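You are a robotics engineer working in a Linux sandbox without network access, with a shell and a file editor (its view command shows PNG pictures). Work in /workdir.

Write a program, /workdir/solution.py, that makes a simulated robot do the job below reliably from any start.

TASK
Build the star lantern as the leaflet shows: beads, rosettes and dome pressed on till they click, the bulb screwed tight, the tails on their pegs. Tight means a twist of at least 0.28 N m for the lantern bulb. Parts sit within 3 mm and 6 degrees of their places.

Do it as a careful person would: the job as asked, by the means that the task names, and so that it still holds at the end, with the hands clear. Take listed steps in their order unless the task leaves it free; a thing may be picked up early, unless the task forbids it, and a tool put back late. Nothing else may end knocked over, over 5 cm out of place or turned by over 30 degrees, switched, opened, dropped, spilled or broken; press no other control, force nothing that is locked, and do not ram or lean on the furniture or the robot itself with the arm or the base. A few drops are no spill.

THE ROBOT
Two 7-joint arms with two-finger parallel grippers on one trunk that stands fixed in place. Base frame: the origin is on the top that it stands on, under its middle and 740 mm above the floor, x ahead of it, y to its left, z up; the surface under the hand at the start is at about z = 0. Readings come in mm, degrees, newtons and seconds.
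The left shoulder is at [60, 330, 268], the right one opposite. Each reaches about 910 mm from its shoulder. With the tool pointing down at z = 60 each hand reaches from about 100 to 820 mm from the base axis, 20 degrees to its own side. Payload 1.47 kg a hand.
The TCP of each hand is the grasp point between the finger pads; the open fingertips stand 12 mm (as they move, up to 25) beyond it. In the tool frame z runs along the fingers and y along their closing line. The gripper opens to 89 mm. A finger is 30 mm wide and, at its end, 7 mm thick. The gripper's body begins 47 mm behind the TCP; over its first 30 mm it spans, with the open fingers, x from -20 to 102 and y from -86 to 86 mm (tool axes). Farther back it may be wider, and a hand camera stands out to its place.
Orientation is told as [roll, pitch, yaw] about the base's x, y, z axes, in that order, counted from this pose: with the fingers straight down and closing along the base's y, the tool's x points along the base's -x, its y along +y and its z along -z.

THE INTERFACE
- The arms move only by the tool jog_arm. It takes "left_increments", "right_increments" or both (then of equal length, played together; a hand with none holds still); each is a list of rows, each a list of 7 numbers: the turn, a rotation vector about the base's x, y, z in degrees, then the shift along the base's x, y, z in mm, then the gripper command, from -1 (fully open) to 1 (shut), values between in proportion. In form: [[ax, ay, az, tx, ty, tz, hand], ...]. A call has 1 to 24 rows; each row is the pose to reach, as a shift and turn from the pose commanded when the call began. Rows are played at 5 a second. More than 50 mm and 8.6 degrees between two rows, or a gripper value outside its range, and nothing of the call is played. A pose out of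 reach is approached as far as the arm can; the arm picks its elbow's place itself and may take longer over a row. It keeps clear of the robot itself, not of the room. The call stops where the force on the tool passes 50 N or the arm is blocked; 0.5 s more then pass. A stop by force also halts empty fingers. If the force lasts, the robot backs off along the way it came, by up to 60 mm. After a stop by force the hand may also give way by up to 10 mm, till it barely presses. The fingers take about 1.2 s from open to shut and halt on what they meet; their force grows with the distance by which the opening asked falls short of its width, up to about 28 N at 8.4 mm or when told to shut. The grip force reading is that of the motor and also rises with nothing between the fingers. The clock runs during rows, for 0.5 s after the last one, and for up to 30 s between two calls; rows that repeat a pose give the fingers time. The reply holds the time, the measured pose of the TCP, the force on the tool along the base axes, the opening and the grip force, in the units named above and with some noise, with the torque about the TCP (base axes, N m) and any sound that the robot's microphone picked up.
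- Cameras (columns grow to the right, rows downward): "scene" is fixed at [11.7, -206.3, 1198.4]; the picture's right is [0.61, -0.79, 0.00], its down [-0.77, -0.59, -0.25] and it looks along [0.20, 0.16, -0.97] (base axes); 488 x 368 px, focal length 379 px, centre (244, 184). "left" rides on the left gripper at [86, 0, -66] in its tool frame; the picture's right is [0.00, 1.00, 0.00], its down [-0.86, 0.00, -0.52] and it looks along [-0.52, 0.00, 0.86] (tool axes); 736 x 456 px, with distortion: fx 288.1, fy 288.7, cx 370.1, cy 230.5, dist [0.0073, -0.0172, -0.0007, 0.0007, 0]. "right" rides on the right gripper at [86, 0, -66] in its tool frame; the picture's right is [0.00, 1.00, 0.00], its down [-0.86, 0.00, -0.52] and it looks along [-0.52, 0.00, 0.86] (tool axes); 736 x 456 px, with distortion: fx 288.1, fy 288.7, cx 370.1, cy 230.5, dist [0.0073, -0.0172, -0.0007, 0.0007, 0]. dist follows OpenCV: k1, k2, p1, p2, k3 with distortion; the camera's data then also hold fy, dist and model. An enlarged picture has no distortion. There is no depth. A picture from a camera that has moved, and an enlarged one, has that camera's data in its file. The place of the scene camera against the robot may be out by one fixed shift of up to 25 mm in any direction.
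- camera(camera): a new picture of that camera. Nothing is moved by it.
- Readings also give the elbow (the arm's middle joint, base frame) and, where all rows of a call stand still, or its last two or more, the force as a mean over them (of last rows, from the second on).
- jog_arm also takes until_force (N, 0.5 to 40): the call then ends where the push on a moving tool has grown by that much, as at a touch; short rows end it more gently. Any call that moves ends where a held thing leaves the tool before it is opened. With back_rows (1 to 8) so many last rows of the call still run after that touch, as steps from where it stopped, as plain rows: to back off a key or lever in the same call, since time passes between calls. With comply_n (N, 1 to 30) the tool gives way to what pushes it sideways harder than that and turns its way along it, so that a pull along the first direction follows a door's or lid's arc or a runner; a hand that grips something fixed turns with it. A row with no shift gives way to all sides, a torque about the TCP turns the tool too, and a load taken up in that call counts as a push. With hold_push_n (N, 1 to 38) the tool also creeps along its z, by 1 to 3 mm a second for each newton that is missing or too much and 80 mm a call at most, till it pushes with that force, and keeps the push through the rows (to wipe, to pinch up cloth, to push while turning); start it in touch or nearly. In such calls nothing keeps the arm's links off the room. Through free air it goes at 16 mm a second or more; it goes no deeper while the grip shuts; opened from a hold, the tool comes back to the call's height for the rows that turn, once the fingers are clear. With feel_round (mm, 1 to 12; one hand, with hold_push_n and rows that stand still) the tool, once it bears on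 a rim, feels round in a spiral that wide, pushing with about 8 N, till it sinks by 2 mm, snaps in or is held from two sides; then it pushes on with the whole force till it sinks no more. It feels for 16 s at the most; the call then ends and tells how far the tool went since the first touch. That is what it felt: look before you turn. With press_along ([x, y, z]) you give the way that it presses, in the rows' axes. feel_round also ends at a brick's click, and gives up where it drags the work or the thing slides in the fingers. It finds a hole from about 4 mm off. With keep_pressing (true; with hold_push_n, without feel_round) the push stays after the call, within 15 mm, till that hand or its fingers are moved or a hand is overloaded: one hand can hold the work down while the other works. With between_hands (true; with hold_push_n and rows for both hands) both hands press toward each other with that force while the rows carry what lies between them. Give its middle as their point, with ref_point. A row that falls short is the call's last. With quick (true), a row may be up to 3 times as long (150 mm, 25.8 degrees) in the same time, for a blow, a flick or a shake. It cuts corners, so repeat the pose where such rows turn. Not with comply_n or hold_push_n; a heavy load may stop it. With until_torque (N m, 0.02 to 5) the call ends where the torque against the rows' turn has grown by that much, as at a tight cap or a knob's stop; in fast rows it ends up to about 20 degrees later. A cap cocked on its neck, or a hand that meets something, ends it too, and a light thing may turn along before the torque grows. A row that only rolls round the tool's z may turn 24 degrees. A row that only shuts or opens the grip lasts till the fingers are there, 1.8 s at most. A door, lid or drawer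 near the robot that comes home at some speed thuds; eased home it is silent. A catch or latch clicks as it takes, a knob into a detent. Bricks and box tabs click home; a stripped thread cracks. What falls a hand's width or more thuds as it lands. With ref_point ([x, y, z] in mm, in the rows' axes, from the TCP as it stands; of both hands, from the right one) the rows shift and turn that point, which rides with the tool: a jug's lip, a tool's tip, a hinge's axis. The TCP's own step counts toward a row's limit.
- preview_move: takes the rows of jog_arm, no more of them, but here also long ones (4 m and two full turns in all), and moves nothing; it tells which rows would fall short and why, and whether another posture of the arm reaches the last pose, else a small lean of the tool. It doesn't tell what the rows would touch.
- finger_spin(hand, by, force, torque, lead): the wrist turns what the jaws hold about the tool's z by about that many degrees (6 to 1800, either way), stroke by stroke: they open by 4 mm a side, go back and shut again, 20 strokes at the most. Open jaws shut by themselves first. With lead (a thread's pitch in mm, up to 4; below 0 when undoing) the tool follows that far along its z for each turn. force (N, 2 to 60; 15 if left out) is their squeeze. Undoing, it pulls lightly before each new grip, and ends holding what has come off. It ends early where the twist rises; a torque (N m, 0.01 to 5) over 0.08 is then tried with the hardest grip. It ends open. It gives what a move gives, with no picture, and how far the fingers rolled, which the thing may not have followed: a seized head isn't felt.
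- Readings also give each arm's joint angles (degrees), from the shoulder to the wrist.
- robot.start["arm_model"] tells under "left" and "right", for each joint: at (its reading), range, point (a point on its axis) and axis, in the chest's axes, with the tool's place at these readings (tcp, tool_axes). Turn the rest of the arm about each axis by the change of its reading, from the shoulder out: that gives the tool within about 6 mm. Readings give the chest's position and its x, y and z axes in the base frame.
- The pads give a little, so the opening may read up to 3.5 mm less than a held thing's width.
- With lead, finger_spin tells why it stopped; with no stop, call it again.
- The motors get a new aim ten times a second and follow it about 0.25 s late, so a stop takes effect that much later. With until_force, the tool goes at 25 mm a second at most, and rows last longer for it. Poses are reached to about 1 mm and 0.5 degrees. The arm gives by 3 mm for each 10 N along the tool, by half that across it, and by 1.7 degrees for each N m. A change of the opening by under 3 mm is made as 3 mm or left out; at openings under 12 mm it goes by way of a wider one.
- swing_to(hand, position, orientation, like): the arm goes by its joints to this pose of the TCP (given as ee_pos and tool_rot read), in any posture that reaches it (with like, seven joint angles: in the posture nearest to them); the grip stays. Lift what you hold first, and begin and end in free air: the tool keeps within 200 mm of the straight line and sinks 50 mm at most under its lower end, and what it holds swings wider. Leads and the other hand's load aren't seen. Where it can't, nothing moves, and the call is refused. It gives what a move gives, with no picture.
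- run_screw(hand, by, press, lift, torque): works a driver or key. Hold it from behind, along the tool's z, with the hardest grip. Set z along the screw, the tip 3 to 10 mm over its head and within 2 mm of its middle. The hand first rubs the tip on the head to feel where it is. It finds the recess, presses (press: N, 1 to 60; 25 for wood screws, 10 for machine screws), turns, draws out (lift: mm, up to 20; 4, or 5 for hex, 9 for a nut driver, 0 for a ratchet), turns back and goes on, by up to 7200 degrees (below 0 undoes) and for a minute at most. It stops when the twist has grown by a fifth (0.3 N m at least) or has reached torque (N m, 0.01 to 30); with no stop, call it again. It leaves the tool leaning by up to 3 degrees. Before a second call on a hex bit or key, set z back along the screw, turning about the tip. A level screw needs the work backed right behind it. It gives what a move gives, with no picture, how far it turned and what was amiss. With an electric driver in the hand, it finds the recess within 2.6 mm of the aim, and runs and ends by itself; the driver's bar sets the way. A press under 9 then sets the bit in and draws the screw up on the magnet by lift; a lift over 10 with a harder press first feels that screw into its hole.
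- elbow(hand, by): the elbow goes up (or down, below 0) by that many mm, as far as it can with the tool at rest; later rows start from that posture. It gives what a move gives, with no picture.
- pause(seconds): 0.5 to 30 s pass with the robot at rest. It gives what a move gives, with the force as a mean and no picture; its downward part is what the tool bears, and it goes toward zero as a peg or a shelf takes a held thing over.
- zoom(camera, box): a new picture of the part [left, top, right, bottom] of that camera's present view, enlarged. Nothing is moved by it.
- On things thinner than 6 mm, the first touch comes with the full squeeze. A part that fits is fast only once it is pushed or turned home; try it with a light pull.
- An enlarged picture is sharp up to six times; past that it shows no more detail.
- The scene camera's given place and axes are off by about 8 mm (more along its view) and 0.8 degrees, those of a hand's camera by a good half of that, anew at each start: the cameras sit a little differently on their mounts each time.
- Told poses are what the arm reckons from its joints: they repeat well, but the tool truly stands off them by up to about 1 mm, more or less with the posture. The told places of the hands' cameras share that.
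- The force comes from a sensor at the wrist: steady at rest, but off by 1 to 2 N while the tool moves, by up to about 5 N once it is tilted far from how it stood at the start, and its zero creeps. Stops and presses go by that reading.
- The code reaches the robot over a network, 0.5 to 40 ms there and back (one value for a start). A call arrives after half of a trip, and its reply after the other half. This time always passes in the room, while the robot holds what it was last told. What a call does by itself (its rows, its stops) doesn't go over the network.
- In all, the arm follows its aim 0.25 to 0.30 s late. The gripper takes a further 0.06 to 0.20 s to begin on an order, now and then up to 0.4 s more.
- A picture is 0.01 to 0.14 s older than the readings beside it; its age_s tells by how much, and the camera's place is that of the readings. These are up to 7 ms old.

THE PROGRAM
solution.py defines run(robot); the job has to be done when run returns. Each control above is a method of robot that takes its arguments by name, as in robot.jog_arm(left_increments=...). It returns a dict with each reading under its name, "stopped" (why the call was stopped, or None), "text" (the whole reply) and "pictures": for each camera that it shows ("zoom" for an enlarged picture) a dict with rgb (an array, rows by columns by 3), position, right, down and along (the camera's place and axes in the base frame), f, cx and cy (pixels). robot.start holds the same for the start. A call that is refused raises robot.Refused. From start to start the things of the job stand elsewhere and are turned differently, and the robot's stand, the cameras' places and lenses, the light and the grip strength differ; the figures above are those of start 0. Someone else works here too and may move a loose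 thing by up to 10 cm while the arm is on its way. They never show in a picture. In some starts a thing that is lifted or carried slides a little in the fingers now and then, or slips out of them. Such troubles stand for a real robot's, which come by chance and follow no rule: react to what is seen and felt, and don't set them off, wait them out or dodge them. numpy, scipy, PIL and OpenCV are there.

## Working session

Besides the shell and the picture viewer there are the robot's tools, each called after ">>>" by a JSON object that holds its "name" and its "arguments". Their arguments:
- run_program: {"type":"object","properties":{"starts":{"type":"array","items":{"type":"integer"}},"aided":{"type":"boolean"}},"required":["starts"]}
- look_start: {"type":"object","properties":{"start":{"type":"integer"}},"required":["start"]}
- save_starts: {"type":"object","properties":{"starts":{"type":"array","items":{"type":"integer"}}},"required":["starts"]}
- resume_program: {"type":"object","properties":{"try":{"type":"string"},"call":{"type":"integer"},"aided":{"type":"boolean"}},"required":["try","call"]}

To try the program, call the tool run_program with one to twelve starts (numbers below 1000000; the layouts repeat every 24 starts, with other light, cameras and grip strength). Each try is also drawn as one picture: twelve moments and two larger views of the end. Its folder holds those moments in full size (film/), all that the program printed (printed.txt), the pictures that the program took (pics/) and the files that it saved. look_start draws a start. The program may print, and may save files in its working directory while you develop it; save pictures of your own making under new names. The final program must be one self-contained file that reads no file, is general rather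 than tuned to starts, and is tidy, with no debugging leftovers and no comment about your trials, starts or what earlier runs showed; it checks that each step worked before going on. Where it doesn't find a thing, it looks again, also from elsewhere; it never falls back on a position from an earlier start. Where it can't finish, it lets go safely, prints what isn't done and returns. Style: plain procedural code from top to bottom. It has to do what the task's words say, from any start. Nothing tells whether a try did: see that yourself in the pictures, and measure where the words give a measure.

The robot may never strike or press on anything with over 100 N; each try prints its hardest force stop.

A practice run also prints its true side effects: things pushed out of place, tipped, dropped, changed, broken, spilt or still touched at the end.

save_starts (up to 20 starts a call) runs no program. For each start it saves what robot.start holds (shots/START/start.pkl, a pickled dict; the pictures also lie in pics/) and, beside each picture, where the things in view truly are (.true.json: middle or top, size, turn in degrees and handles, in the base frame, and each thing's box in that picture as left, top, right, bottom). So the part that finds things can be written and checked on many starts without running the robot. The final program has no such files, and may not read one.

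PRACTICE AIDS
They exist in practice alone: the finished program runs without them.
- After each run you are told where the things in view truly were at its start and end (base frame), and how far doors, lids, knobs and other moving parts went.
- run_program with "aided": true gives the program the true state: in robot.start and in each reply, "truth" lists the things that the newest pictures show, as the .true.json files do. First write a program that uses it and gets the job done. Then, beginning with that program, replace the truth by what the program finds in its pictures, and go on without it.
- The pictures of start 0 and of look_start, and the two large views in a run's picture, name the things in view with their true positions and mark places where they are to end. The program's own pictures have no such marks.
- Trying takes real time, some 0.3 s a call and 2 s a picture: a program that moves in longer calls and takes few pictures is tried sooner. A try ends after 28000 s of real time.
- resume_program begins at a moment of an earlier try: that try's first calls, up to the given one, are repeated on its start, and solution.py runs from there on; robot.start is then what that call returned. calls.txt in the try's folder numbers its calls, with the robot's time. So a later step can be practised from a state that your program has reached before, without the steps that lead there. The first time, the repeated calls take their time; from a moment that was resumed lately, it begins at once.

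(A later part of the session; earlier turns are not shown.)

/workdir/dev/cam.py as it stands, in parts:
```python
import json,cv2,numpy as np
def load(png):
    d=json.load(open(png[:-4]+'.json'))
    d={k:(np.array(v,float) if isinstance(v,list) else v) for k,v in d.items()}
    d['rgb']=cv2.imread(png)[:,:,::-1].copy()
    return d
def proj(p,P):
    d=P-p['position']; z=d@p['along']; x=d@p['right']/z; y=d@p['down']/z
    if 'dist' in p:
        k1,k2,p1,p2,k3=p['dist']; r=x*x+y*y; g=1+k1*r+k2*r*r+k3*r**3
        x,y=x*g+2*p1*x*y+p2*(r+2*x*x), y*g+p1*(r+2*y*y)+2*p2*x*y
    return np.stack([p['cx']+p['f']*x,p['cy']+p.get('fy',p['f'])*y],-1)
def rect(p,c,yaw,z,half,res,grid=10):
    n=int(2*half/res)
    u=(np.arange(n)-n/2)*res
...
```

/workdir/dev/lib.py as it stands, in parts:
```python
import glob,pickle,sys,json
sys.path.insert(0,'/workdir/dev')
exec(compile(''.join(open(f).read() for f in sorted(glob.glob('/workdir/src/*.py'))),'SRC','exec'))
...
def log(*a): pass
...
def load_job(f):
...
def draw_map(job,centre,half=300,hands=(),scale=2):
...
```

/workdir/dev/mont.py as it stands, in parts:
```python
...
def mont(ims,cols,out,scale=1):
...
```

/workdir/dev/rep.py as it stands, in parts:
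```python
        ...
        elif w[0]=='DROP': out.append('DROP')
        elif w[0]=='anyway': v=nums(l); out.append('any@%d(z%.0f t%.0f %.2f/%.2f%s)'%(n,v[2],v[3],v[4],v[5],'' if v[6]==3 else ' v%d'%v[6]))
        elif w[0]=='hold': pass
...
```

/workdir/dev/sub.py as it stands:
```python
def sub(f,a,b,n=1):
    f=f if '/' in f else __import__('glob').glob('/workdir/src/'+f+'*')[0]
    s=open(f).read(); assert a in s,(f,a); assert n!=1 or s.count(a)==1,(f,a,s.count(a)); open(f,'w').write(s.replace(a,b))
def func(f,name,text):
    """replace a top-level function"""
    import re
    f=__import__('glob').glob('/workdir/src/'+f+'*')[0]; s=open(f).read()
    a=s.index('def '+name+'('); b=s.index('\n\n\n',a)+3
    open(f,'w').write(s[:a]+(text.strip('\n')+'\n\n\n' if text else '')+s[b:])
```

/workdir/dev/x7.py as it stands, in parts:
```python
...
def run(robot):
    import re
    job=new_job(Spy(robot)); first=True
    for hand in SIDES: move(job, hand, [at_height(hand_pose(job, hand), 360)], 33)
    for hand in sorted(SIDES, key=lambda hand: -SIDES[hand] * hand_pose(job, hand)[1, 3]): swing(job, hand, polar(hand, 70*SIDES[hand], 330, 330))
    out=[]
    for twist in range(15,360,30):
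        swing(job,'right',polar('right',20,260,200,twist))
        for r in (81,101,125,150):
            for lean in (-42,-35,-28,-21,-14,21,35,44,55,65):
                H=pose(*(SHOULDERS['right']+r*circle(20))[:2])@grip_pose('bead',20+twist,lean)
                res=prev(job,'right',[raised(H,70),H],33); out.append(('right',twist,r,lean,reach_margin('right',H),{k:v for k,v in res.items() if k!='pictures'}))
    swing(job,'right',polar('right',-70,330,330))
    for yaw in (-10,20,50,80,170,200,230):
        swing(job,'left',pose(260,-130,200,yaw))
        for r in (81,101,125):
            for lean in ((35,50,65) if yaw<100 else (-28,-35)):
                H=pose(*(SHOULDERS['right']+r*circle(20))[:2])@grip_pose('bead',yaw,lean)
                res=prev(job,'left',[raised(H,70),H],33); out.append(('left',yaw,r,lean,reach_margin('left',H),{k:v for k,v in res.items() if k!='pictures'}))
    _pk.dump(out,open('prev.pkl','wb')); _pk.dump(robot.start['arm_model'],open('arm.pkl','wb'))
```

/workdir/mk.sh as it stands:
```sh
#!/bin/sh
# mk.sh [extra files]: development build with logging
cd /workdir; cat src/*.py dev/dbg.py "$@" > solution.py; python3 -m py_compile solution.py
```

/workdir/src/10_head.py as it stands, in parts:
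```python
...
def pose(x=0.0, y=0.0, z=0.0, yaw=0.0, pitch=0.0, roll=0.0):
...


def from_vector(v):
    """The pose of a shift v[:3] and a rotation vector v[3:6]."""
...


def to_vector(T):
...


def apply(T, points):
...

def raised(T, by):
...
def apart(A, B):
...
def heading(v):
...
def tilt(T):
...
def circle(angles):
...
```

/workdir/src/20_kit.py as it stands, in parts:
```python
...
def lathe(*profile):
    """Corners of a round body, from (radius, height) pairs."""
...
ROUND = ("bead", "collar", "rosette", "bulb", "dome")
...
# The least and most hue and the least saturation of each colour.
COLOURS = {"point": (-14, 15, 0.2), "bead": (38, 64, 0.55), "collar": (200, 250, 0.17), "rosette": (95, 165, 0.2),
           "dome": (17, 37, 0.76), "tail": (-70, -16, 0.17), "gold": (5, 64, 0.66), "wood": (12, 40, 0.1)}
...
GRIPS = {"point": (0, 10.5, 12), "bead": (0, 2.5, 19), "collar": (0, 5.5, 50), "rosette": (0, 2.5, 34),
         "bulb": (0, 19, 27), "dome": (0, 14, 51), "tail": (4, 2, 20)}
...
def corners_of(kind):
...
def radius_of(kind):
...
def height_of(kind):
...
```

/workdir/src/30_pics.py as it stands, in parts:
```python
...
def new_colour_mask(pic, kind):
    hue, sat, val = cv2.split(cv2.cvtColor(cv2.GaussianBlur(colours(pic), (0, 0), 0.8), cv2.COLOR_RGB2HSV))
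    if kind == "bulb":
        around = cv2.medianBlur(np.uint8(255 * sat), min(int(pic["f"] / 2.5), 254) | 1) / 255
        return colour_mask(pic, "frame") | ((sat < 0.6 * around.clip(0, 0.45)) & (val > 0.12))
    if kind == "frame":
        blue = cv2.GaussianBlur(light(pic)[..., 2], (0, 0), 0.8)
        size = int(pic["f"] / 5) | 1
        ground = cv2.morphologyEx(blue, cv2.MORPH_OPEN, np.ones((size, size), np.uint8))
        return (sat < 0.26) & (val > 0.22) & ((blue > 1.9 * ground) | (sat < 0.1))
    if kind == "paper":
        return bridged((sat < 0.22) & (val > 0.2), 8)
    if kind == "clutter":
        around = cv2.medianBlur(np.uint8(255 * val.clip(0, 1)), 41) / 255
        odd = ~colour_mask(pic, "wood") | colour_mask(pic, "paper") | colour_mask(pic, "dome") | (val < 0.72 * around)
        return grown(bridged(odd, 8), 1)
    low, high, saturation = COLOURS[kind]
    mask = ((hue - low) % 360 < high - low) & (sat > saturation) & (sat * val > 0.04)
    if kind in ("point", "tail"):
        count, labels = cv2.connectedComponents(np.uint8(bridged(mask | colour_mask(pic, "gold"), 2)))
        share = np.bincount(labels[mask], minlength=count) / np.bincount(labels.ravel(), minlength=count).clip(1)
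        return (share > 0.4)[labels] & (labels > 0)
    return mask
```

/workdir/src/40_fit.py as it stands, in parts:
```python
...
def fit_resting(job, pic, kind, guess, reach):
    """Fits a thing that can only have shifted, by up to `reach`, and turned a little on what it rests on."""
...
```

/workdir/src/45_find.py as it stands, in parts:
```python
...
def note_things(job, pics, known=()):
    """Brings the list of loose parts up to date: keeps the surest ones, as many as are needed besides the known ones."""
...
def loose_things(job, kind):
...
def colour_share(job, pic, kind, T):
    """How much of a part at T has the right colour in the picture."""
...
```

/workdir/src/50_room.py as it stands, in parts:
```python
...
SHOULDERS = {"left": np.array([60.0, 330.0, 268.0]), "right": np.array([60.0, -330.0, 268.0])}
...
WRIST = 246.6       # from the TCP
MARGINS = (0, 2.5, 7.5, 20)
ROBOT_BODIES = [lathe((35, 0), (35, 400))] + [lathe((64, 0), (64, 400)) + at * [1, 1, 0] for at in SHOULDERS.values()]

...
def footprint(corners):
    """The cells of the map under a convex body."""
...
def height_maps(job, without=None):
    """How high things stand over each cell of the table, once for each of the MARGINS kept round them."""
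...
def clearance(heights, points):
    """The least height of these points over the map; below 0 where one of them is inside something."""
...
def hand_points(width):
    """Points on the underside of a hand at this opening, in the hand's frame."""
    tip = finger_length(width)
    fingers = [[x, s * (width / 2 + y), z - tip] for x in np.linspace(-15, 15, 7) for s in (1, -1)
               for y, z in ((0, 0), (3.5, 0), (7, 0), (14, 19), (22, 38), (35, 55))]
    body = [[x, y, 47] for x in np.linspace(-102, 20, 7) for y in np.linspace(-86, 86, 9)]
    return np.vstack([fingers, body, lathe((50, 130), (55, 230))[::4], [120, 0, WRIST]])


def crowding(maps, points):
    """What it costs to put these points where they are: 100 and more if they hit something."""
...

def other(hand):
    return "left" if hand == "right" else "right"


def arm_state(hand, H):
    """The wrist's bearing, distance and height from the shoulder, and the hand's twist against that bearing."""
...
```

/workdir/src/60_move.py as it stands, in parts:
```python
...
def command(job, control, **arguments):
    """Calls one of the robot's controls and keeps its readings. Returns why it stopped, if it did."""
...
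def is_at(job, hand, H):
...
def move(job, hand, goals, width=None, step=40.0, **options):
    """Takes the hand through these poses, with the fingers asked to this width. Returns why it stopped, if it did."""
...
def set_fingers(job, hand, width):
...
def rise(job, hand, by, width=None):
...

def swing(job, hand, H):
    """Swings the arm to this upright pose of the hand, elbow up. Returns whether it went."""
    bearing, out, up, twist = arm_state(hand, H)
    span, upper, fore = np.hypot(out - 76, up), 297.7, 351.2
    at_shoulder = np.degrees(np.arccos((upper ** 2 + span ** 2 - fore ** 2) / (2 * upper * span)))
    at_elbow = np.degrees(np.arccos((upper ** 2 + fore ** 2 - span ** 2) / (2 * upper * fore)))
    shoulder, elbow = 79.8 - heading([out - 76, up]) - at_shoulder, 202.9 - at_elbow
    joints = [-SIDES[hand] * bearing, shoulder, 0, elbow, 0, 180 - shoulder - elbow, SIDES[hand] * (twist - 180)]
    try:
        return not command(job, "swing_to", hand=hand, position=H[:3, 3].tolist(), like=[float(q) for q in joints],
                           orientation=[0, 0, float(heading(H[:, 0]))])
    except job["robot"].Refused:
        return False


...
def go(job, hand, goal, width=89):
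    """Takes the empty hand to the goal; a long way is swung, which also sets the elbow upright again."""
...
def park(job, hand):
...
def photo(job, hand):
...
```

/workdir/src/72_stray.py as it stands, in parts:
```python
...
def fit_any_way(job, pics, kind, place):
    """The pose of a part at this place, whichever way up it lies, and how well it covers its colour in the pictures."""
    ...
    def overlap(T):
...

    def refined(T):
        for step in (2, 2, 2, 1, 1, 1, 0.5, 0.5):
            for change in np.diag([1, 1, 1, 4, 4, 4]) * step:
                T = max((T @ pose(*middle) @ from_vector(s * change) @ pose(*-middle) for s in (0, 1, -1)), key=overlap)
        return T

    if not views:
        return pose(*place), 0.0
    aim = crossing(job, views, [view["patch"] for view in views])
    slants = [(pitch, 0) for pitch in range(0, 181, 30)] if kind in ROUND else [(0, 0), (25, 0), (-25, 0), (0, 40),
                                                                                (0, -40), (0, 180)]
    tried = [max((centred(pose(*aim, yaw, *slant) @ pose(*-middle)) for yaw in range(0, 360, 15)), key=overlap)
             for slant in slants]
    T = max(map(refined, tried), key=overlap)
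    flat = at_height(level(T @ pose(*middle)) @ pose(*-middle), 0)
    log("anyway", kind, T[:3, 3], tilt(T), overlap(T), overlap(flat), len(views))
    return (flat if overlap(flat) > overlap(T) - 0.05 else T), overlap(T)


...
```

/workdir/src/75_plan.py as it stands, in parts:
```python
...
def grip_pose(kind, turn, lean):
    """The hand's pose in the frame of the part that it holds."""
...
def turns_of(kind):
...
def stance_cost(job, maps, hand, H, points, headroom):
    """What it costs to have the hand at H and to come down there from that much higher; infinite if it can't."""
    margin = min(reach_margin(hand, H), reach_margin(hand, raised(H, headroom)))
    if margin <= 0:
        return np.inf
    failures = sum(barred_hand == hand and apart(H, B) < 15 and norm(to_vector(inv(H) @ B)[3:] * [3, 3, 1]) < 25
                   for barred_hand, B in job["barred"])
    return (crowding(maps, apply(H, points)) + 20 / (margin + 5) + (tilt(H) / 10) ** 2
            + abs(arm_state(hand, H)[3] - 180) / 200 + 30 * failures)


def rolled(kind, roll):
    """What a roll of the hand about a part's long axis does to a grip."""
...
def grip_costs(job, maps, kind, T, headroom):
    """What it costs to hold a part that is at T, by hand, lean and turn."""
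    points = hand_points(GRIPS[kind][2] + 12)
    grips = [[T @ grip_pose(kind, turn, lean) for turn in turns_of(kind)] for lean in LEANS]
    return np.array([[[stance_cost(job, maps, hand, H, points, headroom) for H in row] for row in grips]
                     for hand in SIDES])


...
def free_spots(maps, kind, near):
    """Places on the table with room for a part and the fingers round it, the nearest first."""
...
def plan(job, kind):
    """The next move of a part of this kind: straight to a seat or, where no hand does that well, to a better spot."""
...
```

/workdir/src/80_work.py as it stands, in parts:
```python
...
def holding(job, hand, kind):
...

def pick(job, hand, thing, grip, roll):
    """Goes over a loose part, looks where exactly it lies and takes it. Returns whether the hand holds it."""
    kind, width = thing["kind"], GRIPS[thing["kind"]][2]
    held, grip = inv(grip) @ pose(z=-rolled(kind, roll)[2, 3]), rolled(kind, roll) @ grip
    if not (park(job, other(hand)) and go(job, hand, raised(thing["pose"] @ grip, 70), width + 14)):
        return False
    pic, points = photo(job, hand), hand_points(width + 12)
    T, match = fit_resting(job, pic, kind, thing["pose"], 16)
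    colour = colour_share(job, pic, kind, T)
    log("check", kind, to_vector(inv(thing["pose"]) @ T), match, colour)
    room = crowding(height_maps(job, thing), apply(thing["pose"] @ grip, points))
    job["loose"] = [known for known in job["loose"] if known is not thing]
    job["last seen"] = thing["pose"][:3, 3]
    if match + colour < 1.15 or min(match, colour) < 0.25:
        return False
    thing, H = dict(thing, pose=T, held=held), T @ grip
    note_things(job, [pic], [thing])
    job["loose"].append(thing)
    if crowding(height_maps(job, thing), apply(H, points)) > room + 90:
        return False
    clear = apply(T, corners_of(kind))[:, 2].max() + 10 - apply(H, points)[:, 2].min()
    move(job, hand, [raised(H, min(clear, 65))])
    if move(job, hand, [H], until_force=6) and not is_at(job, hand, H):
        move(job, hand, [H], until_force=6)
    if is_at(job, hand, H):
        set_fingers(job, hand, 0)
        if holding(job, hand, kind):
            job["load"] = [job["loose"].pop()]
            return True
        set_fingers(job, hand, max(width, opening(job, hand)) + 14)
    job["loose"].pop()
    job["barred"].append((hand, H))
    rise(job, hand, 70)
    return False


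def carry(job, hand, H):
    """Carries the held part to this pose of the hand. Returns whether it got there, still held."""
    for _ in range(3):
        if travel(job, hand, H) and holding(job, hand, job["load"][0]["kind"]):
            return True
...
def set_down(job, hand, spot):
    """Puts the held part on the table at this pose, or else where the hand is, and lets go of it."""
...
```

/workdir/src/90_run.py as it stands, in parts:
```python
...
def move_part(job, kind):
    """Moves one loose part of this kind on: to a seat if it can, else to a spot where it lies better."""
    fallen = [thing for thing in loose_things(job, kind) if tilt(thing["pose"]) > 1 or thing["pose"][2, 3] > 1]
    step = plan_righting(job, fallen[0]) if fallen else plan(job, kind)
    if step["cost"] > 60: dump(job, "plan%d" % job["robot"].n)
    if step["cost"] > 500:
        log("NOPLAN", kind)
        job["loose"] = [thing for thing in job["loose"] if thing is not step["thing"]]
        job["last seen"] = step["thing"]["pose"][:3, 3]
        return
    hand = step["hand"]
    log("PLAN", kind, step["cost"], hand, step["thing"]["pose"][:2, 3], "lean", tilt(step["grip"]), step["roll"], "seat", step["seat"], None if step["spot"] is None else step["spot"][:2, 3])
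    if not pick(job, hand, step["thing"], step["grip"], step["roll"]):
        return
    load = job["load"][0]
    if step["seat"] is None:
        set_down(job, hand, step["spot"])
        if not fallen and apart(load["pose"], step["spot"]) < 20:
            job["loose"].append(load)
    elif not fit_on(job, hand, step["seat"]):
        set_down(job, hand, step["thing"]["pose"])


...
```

```bash
cd /workdir && cp -r src src_bak2 && cat > dev/e1.py <<'E'
import sys; sys.path.insert(0,'/workdir/dev')
from sub import *
sub('20','"rosette": (95, 165, 0.2)','"rosette": (68, 168, 0.2)')
sub('30','(sat * val > 0.04)','(sat * val > 0.03)')
sub('50','''MARGINS = (0, 2.5, 7.5, 20)
''','''FEET = np.array([[*at[:2], 55] for at in SHOULDERS.values()])
MARGINS = (0, 2.5, 7.5, 20)
''')
sub('50','''def other(hand):''','''def foot_gap(points):
    """How far these points of a hand stay out of the rounded zones at the arms' feet, which the robot won't enter."""
    return norm(np.minimum(points[:, None] - FEET, [np.inf, np.inf, 0]), axis=2).min() - 85


def jaw_width(kind, T):
    """How wide the fingers open round a part at T; only wide open do they get close to an arm's foot."""
    return 89 if foot_gap(apply(T, [[0, 0, 0]]) + [0, 0, 55]) < 9 else GRIPS[kind][2] + 13


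def doorstep(H, points):
    """Where the hand comes down to reach H: there, or as far along the fingers' gap as an arm's foot makes it."""
    steps = (pose(*step * np.cross(H[:3, 1], [0, 0, 1])) @ H for step in sorted(range(-48, 49, 4), key=abs))
    return next((S for S in steps if foot_gap(apply(raised(S, 55), points)) > 4), H)


def other(hand):''')
func('50','reach_margin','''
def arm_joints(hand, H):
    """The joints' angles for this pose, elbow up; of the hand's lean only what is in the arm's plane counts."""
    bearing, out, up, twist = arm_state(hand, H)
    span, upper, fore = np.hypot(out - 76, up), 297.7, 351.2
    at_shoulder = np.degrees(np.arccos((upper ** 2 + span ** 2 - fore ** 2) / (2 * upper * span)))
    at_elbow = np.degrees(np.arccos((upper ** 2 + fore ** 2 - span ** 2) / (2 * upper * fore)))
    shoulder, elbow = 79.8 - heading([out - 76, up]) - at_shoulder, 202.9 - at_elbow
    wrist = 180 - shoulder - elbow + heading([H[2, 2], H[:3, 2] @ circle(bearing)])
    return np.array([-SIDES[hand] * bearing, shoulder, 0, elbow, 0, wrist, SIDES[hand] * (twist - 180)])


def reach_margin(hand, H):
    """How far this pose of the hand is inside the arm's range; below 0 if it is outside."""
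    bearing, out, up, twist = arm_state(hand, H)
    beside = norm((apply(H, [[0, 0, WRIST], [-95, 0, 66]]) - SHOULDERS[other(hand)])[:, :2], axis=1)
    return min(out - 208, 630 - np.hypot(out - 76, up), 168 - abs(twist - 180), *beside - [215, 155],
               3 * (SIDES[hand] * bearing + (87 if out > 240 else 100)), 135 - SIDES[hand] * bearing)
''')
func('60','swing','''
def swing(job, hand, H):
    """Swings the arm to this upright pose of the hand, elbow up. Returns whether it went."""
    try:
        return not command(job, "swing_to", hand=hand, position=H[:3, 3].tolist(), like=arm_joints(hand, H).tolist(),
                           orientation=[0, 0, float(heading(H[:, 0]))])
    except job["robot"].Refused:
        return False
''')
sub('75','''    return (crowding(maps, apply(H, points)) + 20 / (margin + 5) + (tilt(H) / 10) ** 2
            + abs(arm_state(hand, H)[3] - 180) / 200 + 30 * failures)''','''    points, (bend, twist) = apply(H, points), arm_joints(hand, H)[5:]
    return (crowding(maps, points) + 6 * max(0, -foot_gap(points)) + 20 / (margin + 5) + (tilt(H) / 10) ** 2
            + max(0, 8 - bend) + abs(twist) / 200 + 30 * failures)''')
sub('75','''    points = hand_points(GRIPS[kind][2] + 12)
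    grips''','''    points = hand_points(jaw_width(kind, T))
    grips''')
func('75','plan_righting','''
def best_spot(job, hand, kind, grip, rest):
    """Where on the table this hand can best put down a part that it holds by this grip, tilted like the pose `rest`."""
    maps, points, corners = height_maps(job), hand_points(GRIPS[kind][2] + 12), apply(rest, corners_of(kind))
    rest = pose(*-corners[:, :2].mean(0), -corners[:, 2].min()) @ rest
    spots = [pose(*spot, 0, yaw) @ rest for spot in free_spots(maps, kind, job["frame"])[:30] for yaw in range(0, 360, 15)]
    return min(spots, key=lambda T: stance_cost(job, maps, hand, T @ grip, points, 70) + apart(T, job["frame"]) / 100)


def fallen_grips(kind, T):
    """Poses of the hand on a fallen part, each with how the part would be tilted when put down, and what that costs."""
    for turn, lean in itertools.product(range(0, 360, 5 if kind in ROUND else 180), range(-174, 181, 6)):
        H, left_over = T @ grip_pose(kind, turn, lean), lean - np.clip(lean, -30, 60)
        if tilt(H) < 62 and abs(H[2, 1]) < 0.6:
            askew = 0.4 * abs(left_over) + 50 * (abs(left_over) > (0 if kind == "bulb" else 30))
            yield H, pose(pitch=-left_over) @ pose(yaw=-turn), askew + 30 * abs(H[2, 1])
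    for turn, aside in itertools.product(turns_of(kind), (0, 10, -10)) if kind in ("bead", "dome") else ():
        middle = height_of(kind) / 2        # nearly a ball, it can be fetched by any side
        yield pose(*apply(T, [0, 0, middle]), turn) @ pose(aside, 0, -middle) @ grip_pose(kind, 0, 0), T, 110 + abs(aside)


def plan_righting(job, thing):
    """The move that takes a part from wherever it has fallen and puts it down as nearly upright as the hand can."""
    kind, T, maps = thing["kind"], thing["pose"], height_maps(job, thing)
    points, lifts = hand_points(jaw_width(kind, T)), [lift for lift in (0, 3, 6, 9) if lift < height_of(kind) / 2 - 2]
    options = [(stance_cost(job, maps, hand, raised(H, lift), points, 70) + cost + lift ** 2 / 2, hand, raised(H, lift), rest)
               for H, rest, cost in fallen_grips(kind, T) for hand in SIDES for lift in lifts]
    cost, hand, H, rest = min(options, key=lambda option: option[0], default=(np.inf, "left", T, T))
    return {"cost": cost, "hand": hand, "grip": inv(T) @ H, "thing": thing, "roll": 0, "seat": None,
            "spot": best_spot(job, hand, kind, inv(T) @ H, rest)}
''')
func('80','pick','''
def pick(job, hand, thing, grip, roll):
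    """Goes over a loose part, looks where exactly it lies and takes it. Returns whether the hand holds it."""
    kind, jaws = thing["kind"], jaw_width(thing["kind"], thing["pose"])
    held, grip = inv(grip) @ pose(z=-rolled(kind, roll)[2, 3]), rolled(kind, roll) @ grip
    points = np.vstack([hand_points(jaws), hand_points(GRIPS[kind][2])])
    if not (park(job, other(hand)) and go(job, hand, raised(doorstep(thing["pose"] @ grip, points), 70), jaws)):
        return False
    pic = photo(job, hand)
    T, match = fit_resting(job, pic, kind, thing["pose"], 16)
    colour = colour_share(job, pic, kind, T)
    log("check", kind, to_vector(inv(thing["pose"]) @ T), match, colour)
    room = crowding(height_maps(job, thing), apply(thing["pose"] @ grip, points))
    job["loose"] = [known for known in job["loose"] if known is not thing]
    job["last seen"] = thing["pose"][:3, 3]
    if match + colour < 1.15 or min(match, colour) < 0.25:
        return False
    thing, H = dict(thing, pose=T, held=held), T @ grip
    note_things(job, [pic], [thing])
    job["loose"].append(thing)
    if crowding(height_maps(job, thing), apply(H, points)) > room + 90:
        return False
    door, clear = doorstep(H, points), apply(T, corners_of(kind))[:, 2].max() + 10 - apply(H, points)[:, 2].min()
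    move(job, hand, [raised(door, min(clear, 65))])
    if apart(door, H):
        move(job, hand, [door], until_force=6)
    if move(job, hand, [H], until_force=6) and not is_at(job, hand, H):
        move(job, hand, [H], until_force=6)
    if is_at(job, hand, H):
        set_fingers(job, hand, 0)
    if is_at(job, hand, H) and holding(job, hand, kind):
        job["load"] = [thing]
    else:
        set_fingers(job, hand, jaws)
        job["barred"].append((hand, H))
    job["loose"].pop()
    if apart(door, H):
        move(job, hand, [raised(door, 2), raised(door, 50)], step=8)
    elif not job["load"]:
        rise(job, hand, 70)
    return bool(job["load"])
''')
sub('90','''        set_down(job, hand, step["thing"]["pose"])''','''        set_down(job, hand, best_spot(job, hand, kind, inv(load["held"]), pose()))''')
sub('72','''    def refined(T):
        for step in (2, 2, 2, 1, 1, 1, 0.5, 0.5):
            for change in np.diag([1, 1, 1, 4, 4, 4]) * step:
                T = max((T @ pose(*middle) @ from_vector(s * change) @ pose(*-middle) for s in (0, 1, -1)), key=overlap)
        return T
''','''    def score(T):
        lowest = apply(T, corners_of(kind))[:, 2].min()
        return overlap(T) - 0.01 * max(-lowest, lowest - ground, 0.5)

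    def refined(T):
        for step in (2, 2, 2, 1, 1, 1, 0.5, 0.5):
            for change in np.diag([1, 1, 1, 4, 4, 4]) * step:
                about = pose(*apply(T, middle))
                T = max((about @ from_vector(s * change) @ inv(about) @ T for s in (0, 1, -1)), key=score)
        return T
''')
sub('72','''    slants = [(pitch''','''    ground = height_maps(dict(job, clutter=0 * job["clutter"]))[0][footprint(aim + lathe((radius_of(kind) + 5, 0)))].max(initial=0)
    slants = [(pitch''')
sub('72','''    T = max(map(refined, tried), key=overlap)''','''    T = max(map(refined, tried), key=score)''')
sub('72','''    return (flat if overlap(flat) > overlap(T) - 0.05 else T), overlap(T)''','''    upright = overlap(flat) > score(T) - 0.03 or (tilt(T) < (8 if ground else 40) and apply(T, middle)[2] < middle[2] + 4)
    return (flat if upright else T), overlap(T)''')
E
python3 dev/e1.py && cat > dev/t29.py <<'E'
from lib import *
import lib
out=[]
def lg(*a):
    if a[0]=='anyway': out.append('z%.0f t%.0f %.2f/%.2f'%(a[2][2],*a[3:6]))
lib.log=lg
for f in sys.argv[1:]:
    job,pics=load_job('/workdir/runs/023_start'+f.replace('/','/stray')+'.pkl'); T,o=fit_any_way(job,pics,job['kind'],job['place']); print(f,job['kind'][:2],out[-1].replace('0.','.'),'FLAT' if tilt(T)<.01 else '',end=' | ',flush=True)
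E
cd dev; (python3 t29.py 8/97 8/121 8/151 8/192 8/282 8/313 8/344 8/378 8/410 8/567 8/675 8/708 8/769 8/1255 19/921 19/1022 9/264 > /tmp/o1 &) ; python3 t29.py 2/104 2/212 2/352 2/395 2/425 2/548 2/606 2/652 2/742 2/788 2/820 2/866 2/895 2/1012 2/1103 2/1144 2/1176 2/1204 2/1452; sleep 5; cat /tmp/o1
```

```text
2/104 po z-1 t0 .96/.94 FLAT | 2/212 be z-0 t0 .97/.97 FLAT | 2/352 be z0 t0 .96/.96 FLAT | 2/395 be z16 t177 .72/.60  | 2/425 be z17 t172 .89/.71  | 2/548 be z-0 t2 .95/.95 FLAT | 2/606 be z14 t126 .87/.63  | 2/652 be z17 t174 .91/.72  | 2/742 be z-0 t0 .97/.96 FLAT | 2/788 co z12 t14 .98/.80  | 2/820 co z-0 t0 .99/.98 FLAT | 2/866 ro z13 t28 .96/.62  | 2/895 ro z0 t0 .96/.95 FLAT | 2/1012 ro z0 t0 .95/.95 FLAT | 2/1103 ro z0 t2 .96/.95 FLAT | 2/1144 ro z3 t11 .95/.87  | 2/1176 ro z17 t180 .95/.79  | 2/1204 ro z17 t178 .96/.79  | 2/1452 ro z17 t180 .95/.79  | 8/97 po z12 t20 .96/.76  | 8/121 po z13 t24 .95/.69  | 8/151 po z-1 t0 .96/.95 FLAT | 8/192 po z3 t7 .96/.92 FLAT | 8/282 be z15 t18 .84/.37  | 8/313 be z19 t148 .89/.67  | 8/344 be z14 t125 .96/.76  | 8/378 be z9 t87 .93/.78  | 8/410 be z1 t0 .97/.96 FLAT | 8/567 be z0 t0 .96/.96 FLAT | 8/675 ro z1 t2 .95/.94 FLAT | 8/708 ro z0 t0 .96/.96 FLAT | 8/769 ro z1 t0 .96/.95 FLAT | 8/1255 ro z0 t2 .96/.96 FLAT | 19/921 ro z1 t3 .95/.94 FLAT | 19/1022 ro z1 t6 .96/.94 FLAT | 9/264 be z9 t88 .96/.84  | 
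```

```bash
cd /workdir && cat > dev/e2.py <<'E'
import sys; sys.path.insert(0,'/workdir/dev')
from sub import *
sub('90','''    fallen = [thing for thing in loose_things(job, kind) if tilt(thing["pose"]) > 1 or thing["pose"][2, 3] > 1]
''','''    fallen = [thing for thing in loose_things(job, kind)
              if tilt(thing["pose"]) > 1 or thing["pose"][2, 3] > 1 or apart(thing["pose"], job["frame"]) < 140]
''')
E
python3 dev/e2.py; cat > dev/t30.py <<'E'
from lib import *
import time
ims=[]
for f,kind in (('023_start1/after_point','bead'),('023_start19/after_collar','rosette')):
    job,_=load_job('/workdir/runs/'+f+'.pkl')
    for n in range(8):
        if not loose_things(job,kind): break
        t0=time.time(); st=plan(job,kind); T=st['thing']['pose']; H=T@st['grip']; w=jaw_width(kind,T)
        P=np.vstack([hand_points(w),hand_points(GRIPS[kind][2])]); D=doorstep(H,P)
        print(kind,st['hand'],'%.0f'%st['cost'],T[:2,3],'tilt %.0f'%tilt(H),arm_state(st['hand'],H),arm_joints(st['hand'],H)[5],w,'gap %.1f'%foot_gap(apply(H,hand_points(w))),'door %.0f'%apart(D,H),st['seat'],'%.0fs'%(time.time()-t0))
        if apart(D,H): ims.append(draw_map(job,T[:3,3],200,[apply(H,P),apply(D,P)],3))
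        if st['seat'] is None: st['thing']['pose']=st['spot']
        else: job['loose']=[t for t in job['loose'] if t is not st['thing']]; job['seated'].append((kind,st['seat']))
job,_=load_job('/workdir/runs/023_start9/plan264.pkl'); th=[t for t in job['loose'] if tilt(t['pose'])>1][0]
t0=time.time(); st=plan_righting(job,th); H=th['pose']@st['grip']; print(st['cost'],tilt(H),H[:3,3],tilt(st['spot']),time.time()-t0); ims.append(draw_map(job,H[:3,3],100,[apply(H,hand_points(32)[:84])],6))
job,_=load_job('/workdir/runs/023_start1/plan241.pkl'); st=plan(job,'point'); H=st['thing']['pose']@rolled('point',st['roll'])@st['grip']; print(st['cost'],tilt(H),H[:3,3],st['roll']); ims.append(draw_map(job,H[:3,3],200,[apply(H,hand_points(25))],3))
mont(ims,2,'/workdir/pics/a.png',.9)
E
cd dev; python3 t30.py
```

```text
bead right 3 [ 287.41 -440.99] tilt 0 [-26.02 253.05   6.1  161.02] 21.36019005552316 32 gap 59.9 door 0 3 2s
bead right 4 [ 466.17 -298.56] tilt 0 [  4.43 407.39   6.1  190.57] 26.74304497410618 32 gap 205.3 door 0 1 1s
bead right 7 [ 544.75 -287.82] tilt 0 [  4.97 486.58   6.1   70.03] 32.978309081395906 32 gap 291.8 door 0 2 1s
bead right 13 [ 195.64 -410.52] tilt 14 [-34.79 219.86   1.18 169.79] 34.81118899756194 32 gap 22.3 door 0 4 1s
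bead right 32 [ 154.77 -296.93] tilt 28 [ 25.17 222.68 -19.59 184.83] 40.611544691268364 32 gap 5.2 door 8 None 2s
bead left 3 [320. 110.] tilt 0 [-40.24 340.59   6.1  175.24] 22.92178617959263 32 gap 136.2 door 0 0 1s
rosette right 10 [ 332.53 -474.83] tilt 0 [-27.99 308.62   5.3  177.99] 21.54002419382925 47 gap 103.7 door 0 4 1s
rosette right 11 [ 266.72 -568.46] tilt 0 [-49.08 315.59   5.3  199.08] 21.756673767717754 47 gap 120.9 door 0 1 1s
rosette right 11 [ 332.89 -557.76] tilt 0 [-39.85 355.45   5.3  204.85] 23.46907875839979 47 gap 166.7 door 0 0 1s
rosette right 11 [ 669.95 -379.92] tilt 0 [ -4.68 611.99   5.3   94.68] 46.66222751566113 47 gap 439.8 door 0 3 1s
rosette right 49 [  64.39 -412.2 ] tilt 35 [-88.92 232.4  -36.22 178.92] 41.6979116667387 89 gap 1.3 door 24 None 2s
rosette right 11 [390. -30.] tilt 0 [ 42.27 445.98   5.3  182.73] 29.448640073373696 47 gap 241.2 door 0 2 1s
225.88431448837082 26.018067487482107 [ 371.44 -218.76   32.53] 29.999999999999993 1.4441628456115723
499.9692182451093 45.281268411260136 [625.25 242.42  39.44] -12
```

View /workdir/pics/a.png

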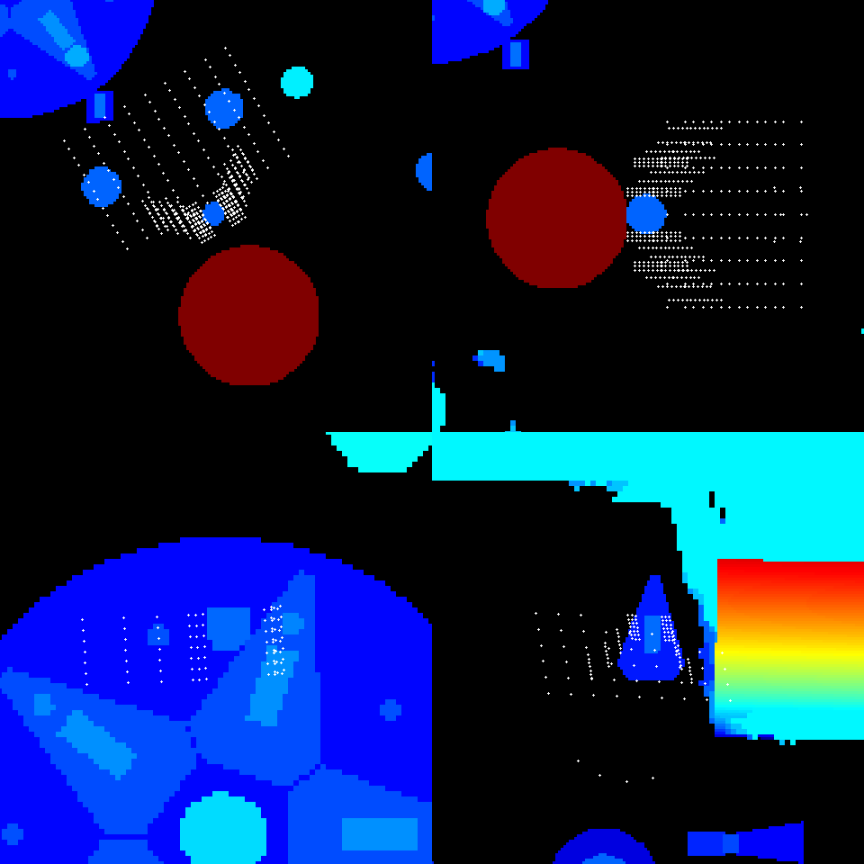

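```bash
cd /workdir && cat > dev/e3.py <<'E'
import sys; sys.path.insert(0,'/workdir/dev')
from sub import *
sub('50','for y in np.linspace(-86, 86, 9)]','for y in np.linspace(-1, 1, 9) * max(70, width / 2 + 42)]')
E
python3 dev/e3.py; cat > dev/t31.py <<'E'
from lib import *
job,_=load_job('/workdir/runs/023_start9/plan264.pkl'); th=[t for t in job['loose'] if tilt(t['pose'])>1][0]
maps=height_maps(job,th)
for w in (32,26):
  P=hand_points(w)
  o=sorted((round(stance_cost(job,maps,'right',raised(H,l),P,70)+c+l*l/2),c,l,round(heading(H[:,0])),[round(clearance(m,apply(raised(H,l),P)),1) for m in maps]) for H,r,c in fallen_grips('bead',th['pose']) if c>=110 for l in (0,3,6))
  for x in o[:3]: print(w,*x[:4],np.array(x[4]))
job,_=load_job('/workdir/runs/023_start1/plan241.pkl'); st=plan(job,'point'); H=st['thing']['pose']@rolled('point',st['roll'])@st['grip']; print(st['cost'],tilt(H),H[:3,3],st['roll'],[round(clearance(m,apply(H,hand_points(25))),1) for m in height_maps(job,st['thing'])])
E
cd dev; python3 t31.py
```

```text
Traceback (most recent call last):
  File "/workdir/dev/t31.py", line 6, in <module>
    o=sorted((round(stance_cost(job,maps,'right',raised(H,l),P,70)+c+l*l/2),c,l,round(heading(H[:,0])),[round(clearance(m,apply(raised(H,l),P)),1) for m in maps]) for H,r,c in fallen_grips('bead',th['pose']) if c>=110 for l in (0,3,6))
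  File "/workdir/dev/t31.py", line 6, in <genexpr>
    o=sorted((round(stance_cost(job,maps,'right',raised(H,l),P,70)+c+l*l/2),c,l,round(heading(H[:,0])),[round(clearance(m,apply(raised(H,l),P)),1) for m in maps]) for H,r,c in fallen_grips('bead',th['pose']) if c>=110 for l in (0,3,6))
              ~~~~~^^^^^^^^^^^^^^^^^^^^^^^^^^^^^^^^^^^^^^^^^^^^^^^^^^^^^^^^
OverflowError: cannot convert float infinity to integer
```

```bash
cd /workdir/dev; sed -i 's/(round(stance_cost/(np.round(stance_cost/' t31.py; python3 t31.py
```

```text
32 286.0 110 6 -120 [ -4.  -4. -15. -15.]
32 286.0 110 6 -105 [ -4.  -4. -15. -15.]
32 286.0 110 6 75 [ -4.  -4. -15. -15.]
26 288.0 110 6 -120 [ -4.4  -4.4 -15.4 -15.4]
26 288.0 110 6 -105 [ -4.4  -4.4 -15.4 -15.4]
26 289.0 110 6 60 [ -4.4  -4.4 -15.4 -15.4]
79.479506624135 11.999630951195622 [636.59 241.53  37.47] -12 [np.float64(9.2), np.float64(9.2), np.float64(-177.6), np.float64(-186.6)]
```

```bash
cd /workdir; python3 - <<'E'
import sys; sys.path.insert(0,'/workdir/dev')
from sub import *
sub('75','''    for turn, aside in itertools.product(turns_of(kind), (0, 10, -10)) if kind in ("bead", "dome") else ():
        middle = height_of(kind) / 2        # nearly a ball, it can be fetched by any side
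        yield pose(*apply(T, [0, 0, middle]), turn) @ pose(aside, 0, -middle) @ grip_pose(kind, 0, 0), T, 110 + abs(aside)
''','''    for turn, lean in itertools.product(turns_of(kind), (0, 35, -35)) if kind in ("bead", "dome") else ():
        middle = height_of(kind) / 2        # nearly a ball, it can be fetched by any side
        yield raised(pose(*apply(T, [0, 0, middle]), turn), -middle) @ grip_pose(kind, 0, lean), T, 90
''')
E
cd dev; sed -i 's/c>=110/c==90/' t31.py; python3 t31.py; ls ../runs/023_start1/film ../runs/023_start1/*.png; python3 -c "
import cv2,glob
from mont import mont
fs=sorted(glob.glob('/workdir/runs/023_start1/film/*'))
print(cv2.imread(fs[0]).shape); mont([cv2.imread(f) for f in fs[2:6]],2,'/workdir/pics/a.png',.8)"
```

```text
32 123.0 90 6 -120 [ 2.7  2.7  0.  -8.6]
32 124.0 90 6 60 [ 2.7  2.7  0.  -8.6]
32 131.0 90 6 -135 [  0.    0.   -2.8 -30.8]
26 129.0 90 6 -120 [ 2.4  2.4 -0.3 -8.9]
26 130.0 90 6 60 [ 2.4  2.4 -0.3 -8.9]
26 131.0 90 6 75 [  2.4   0.6  -2.8 -10.9]
79.479506624135 11.999630951195622 [636.59 241.53  37.47] -12 [np.float64(9.2), np.float64(9.2), np.float64(-177.6), np.float64(-186.6)]
../runs/023_start1/film.png

../runs/023_start1/film:
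00_0s.png
01_38s.png
02_87s.png
03_161s.png
04_228s.png
05_318s.png
06_438s.png
07_611s.png
08_844s.png
09_989s.png
10_1160s.png
11_1309s.png
(400, 640, 3)
```

View /workdir/pics/a.png

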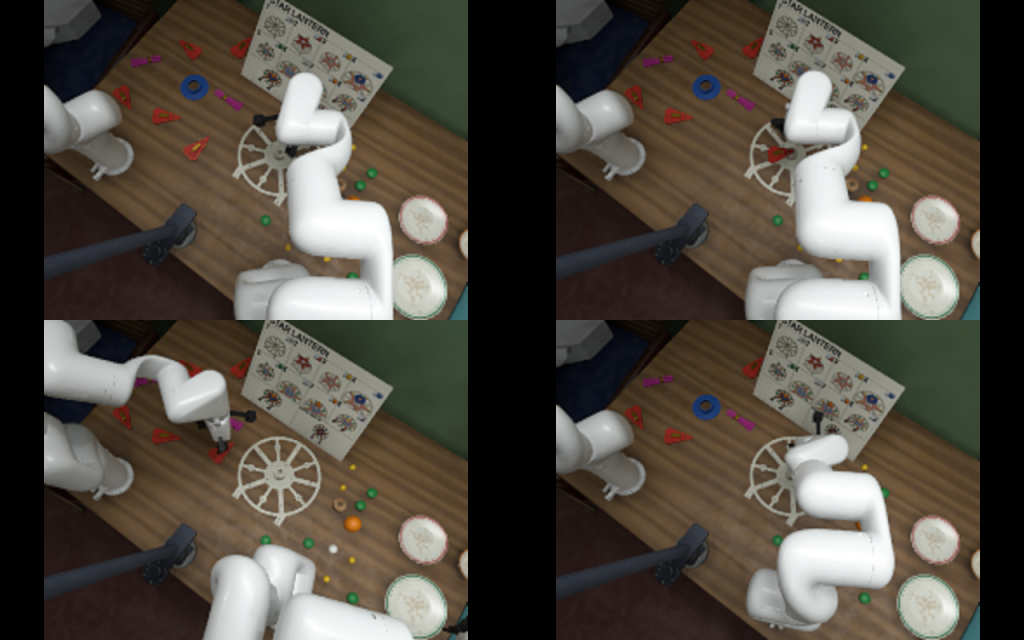

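```bash
cd /workdir; ./mk.sh
```

```text
(no output)
```

>>> {"name": "run_program", "arguments": {"starts": [73,91]}}

```text
start 73: the program ran to its end; ended at 905 s after 468 calls; force stops 0; side effects: none; picture: runs/026_start73/film.png
truly, at the start (base frame, mm): lantern frame middle [377.0, -106.0, 21.0], turned -88.0 degrees; red star point middle [522.0, 389.0, 10.0], turned 84.0 degrees; red star point middle [246.0, 129.0, 10.0], turned -10.0 degrees; red star point middle [642.0, 236.0, 10.0], turned -3.0 degrees; red star point middle [268.0, 283.0, 10.0], turned -59.0 degrees; blue collar middle [412.0, 277.0, 9.0], turned -90.0 degrees; pink lantern tail middle [442.0, 151.0, 7.0], turned -89.0 degrees; pink lantern tail middle [392.0, 481.0, 7.0], turned 136.0 degrees; yellow bead middle [466.0, -298.0, 9.0], turned -3.0 degrees; green rosette middle [181.0, -192.0, 9.0], turned -74.0 degrees; yellow bead middle [545.0, -287.0, 9.0], turned 72.0 degrees; green rosette middle [252.0, -306.0, 9.0], turned -160.0 degrees; yellow bead middle [155.0, -296.0, 9.0], turned -22.0 degrees; green rosette middle [506.0, -383.0, 9.0], turned 170.0 degrees; yellow bead middle [287.0, -440.0, 9.0], turned 44.0 degrees; green rosette middle [450.0, -374.0, 9.0], turned 103.0 degrees
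truly, at the end (base frame, mm): lantern frame middle [363.0, -110.0, 21.0], turned -89.0 degrees; red star point middle [444.0, -108.0, 16.0], turned 1.0 degrees; red star point middle [391.0, -184.0, 16.0], turned -71.0 degrees; red star point middle [389.0, -34.0, 16.0], turned 73.0 degrees; red star point middle [302.0, -65.0, 16.0], turned 145.0 degrees; red star point middle [303.0, -158.0, 16.0], turned -143.0 degrees; blue collar middle [366.0, -111.0, 23.0], turned -129.0 degrees; pink lantern tail middle [199.0, -33.0, 11.0], turned -179.0 degrees; pink lantern tail middle [201.0, -192.0, 11.0], turned -179.0 degrees; yellow bead middle [396.0, -12.0, 23.0], turned 55.0 degrees; green rosette middle [444.0, -52.0, 15.0], turned -34.0 degrees; yellow bead middle [282.0, -51.0, 23.0], turned 156.0 degrees; green rosette middle [445.0, -166.0, 15.0], turned -45.0 degrees; yellow bead middle [469.0, -108.0, 23.0], turned 65.0 degrees; green rosette middle [337.0, -203.0, 15.0], turned -166.0 degrees; yellow bead middle [283.0, -172.0, 23.0], turned 126.0 degrees
The lantern is built.

start 91: the program ran to its end; ended at 952 s after 481 calls; force stops 0; side effects: none; picture: runs/026_start91/film.png
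truly, at the start (base frame, mm): lantern frame middle [338.0, -211.0, 21.0], turned -90.0 degrees; red star point middle [245.0, 13.0, 10.0], turned -40.0 degrees; red star point middle [189.0, 137.0, 10.0], turned -21.0 degrees; red star point middle [615.0, 239.0, 10.0], turned 88.0 degrees; red star point middle [399.0, 351.0, 10.0], turned -170.0 degrees; red star point middle [451.0, 6.0, 10.0], turned -38.0 degrees; blue collar middle [366.0, 147.0, 9.0], turned 88.0 degrees; pink lantern tail middle [222.0, 258.0, 7.0], turned -69.0 degrees; pink lantern tail middle [185.0, 382.0, 7.0], turned 5.0 degrees; green rosette middle [333.0, -475.0, 9.0], turned 74.0 degrees; yellow bead middle [279.0, -489.0, 9.0], turned 58.0 degrees; green rosette middle [670.0, -381.0, 9.0], turned 68.0 degrees; yellow bead middle [315.0, -402.0, 9.0], turned -135.0 degrees; green rosette middle [267.0, -568.0, 9.0], turned -140.0 degrees; yellow bead middle [604.0, -511.0, 9.0], turned -74.0 degrees; green rosette middle [334.0, -557.0, 9.0], turned -140.0 degrees
truly, at the end (base frame, mm): lantern frame middle [367.0, -206.0, 21.0], turned -91.0 degrees; red star point middle [397.0, -132.0, 16.0], turned 70.0 degrees; red star point middle [306.0, -251.0, 16.0], turned -146.0 degrees; red star point middle [393.0, -282.0, 16.0], turned -73.0 degrees; red star point middle [308.0, -158.0, 16.0], turned 142.0 degrees; red star point middle [450.0, -209.0, 16.0], turned -1.0 degrees; blue collar middle [371.0, -207.0, 23.0], turned 56.0 degrees; pink lantern tail middle [207.0, -122.0, 11.0], turned 178.0 degrees; pink lantern tail middle [202.0, -282.0, 11.0], turned 179.0 degrees; yellow bead middle [289.0, -144.0, 23.0], turned -128.0 degrees; green rosette middle [343.0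, -113.0, 15.0], turned 146.0 degrees; yellow bead middle [286.0, -265.0, 23.0], turned 77.0 degrees; green rosette middle [338.0, -298.0, 15.0], turned 168.0 degrees; yellow bead middle [474.0, -209.0, 23.0], turned -121.0 degrees; green rosette middle [451.0, -151.0, 15.0], turned -145.0 degrees; yellow bead middle [400.0, -305.0, 23.0], turned -128.0 degrees
The lantern is built.
```

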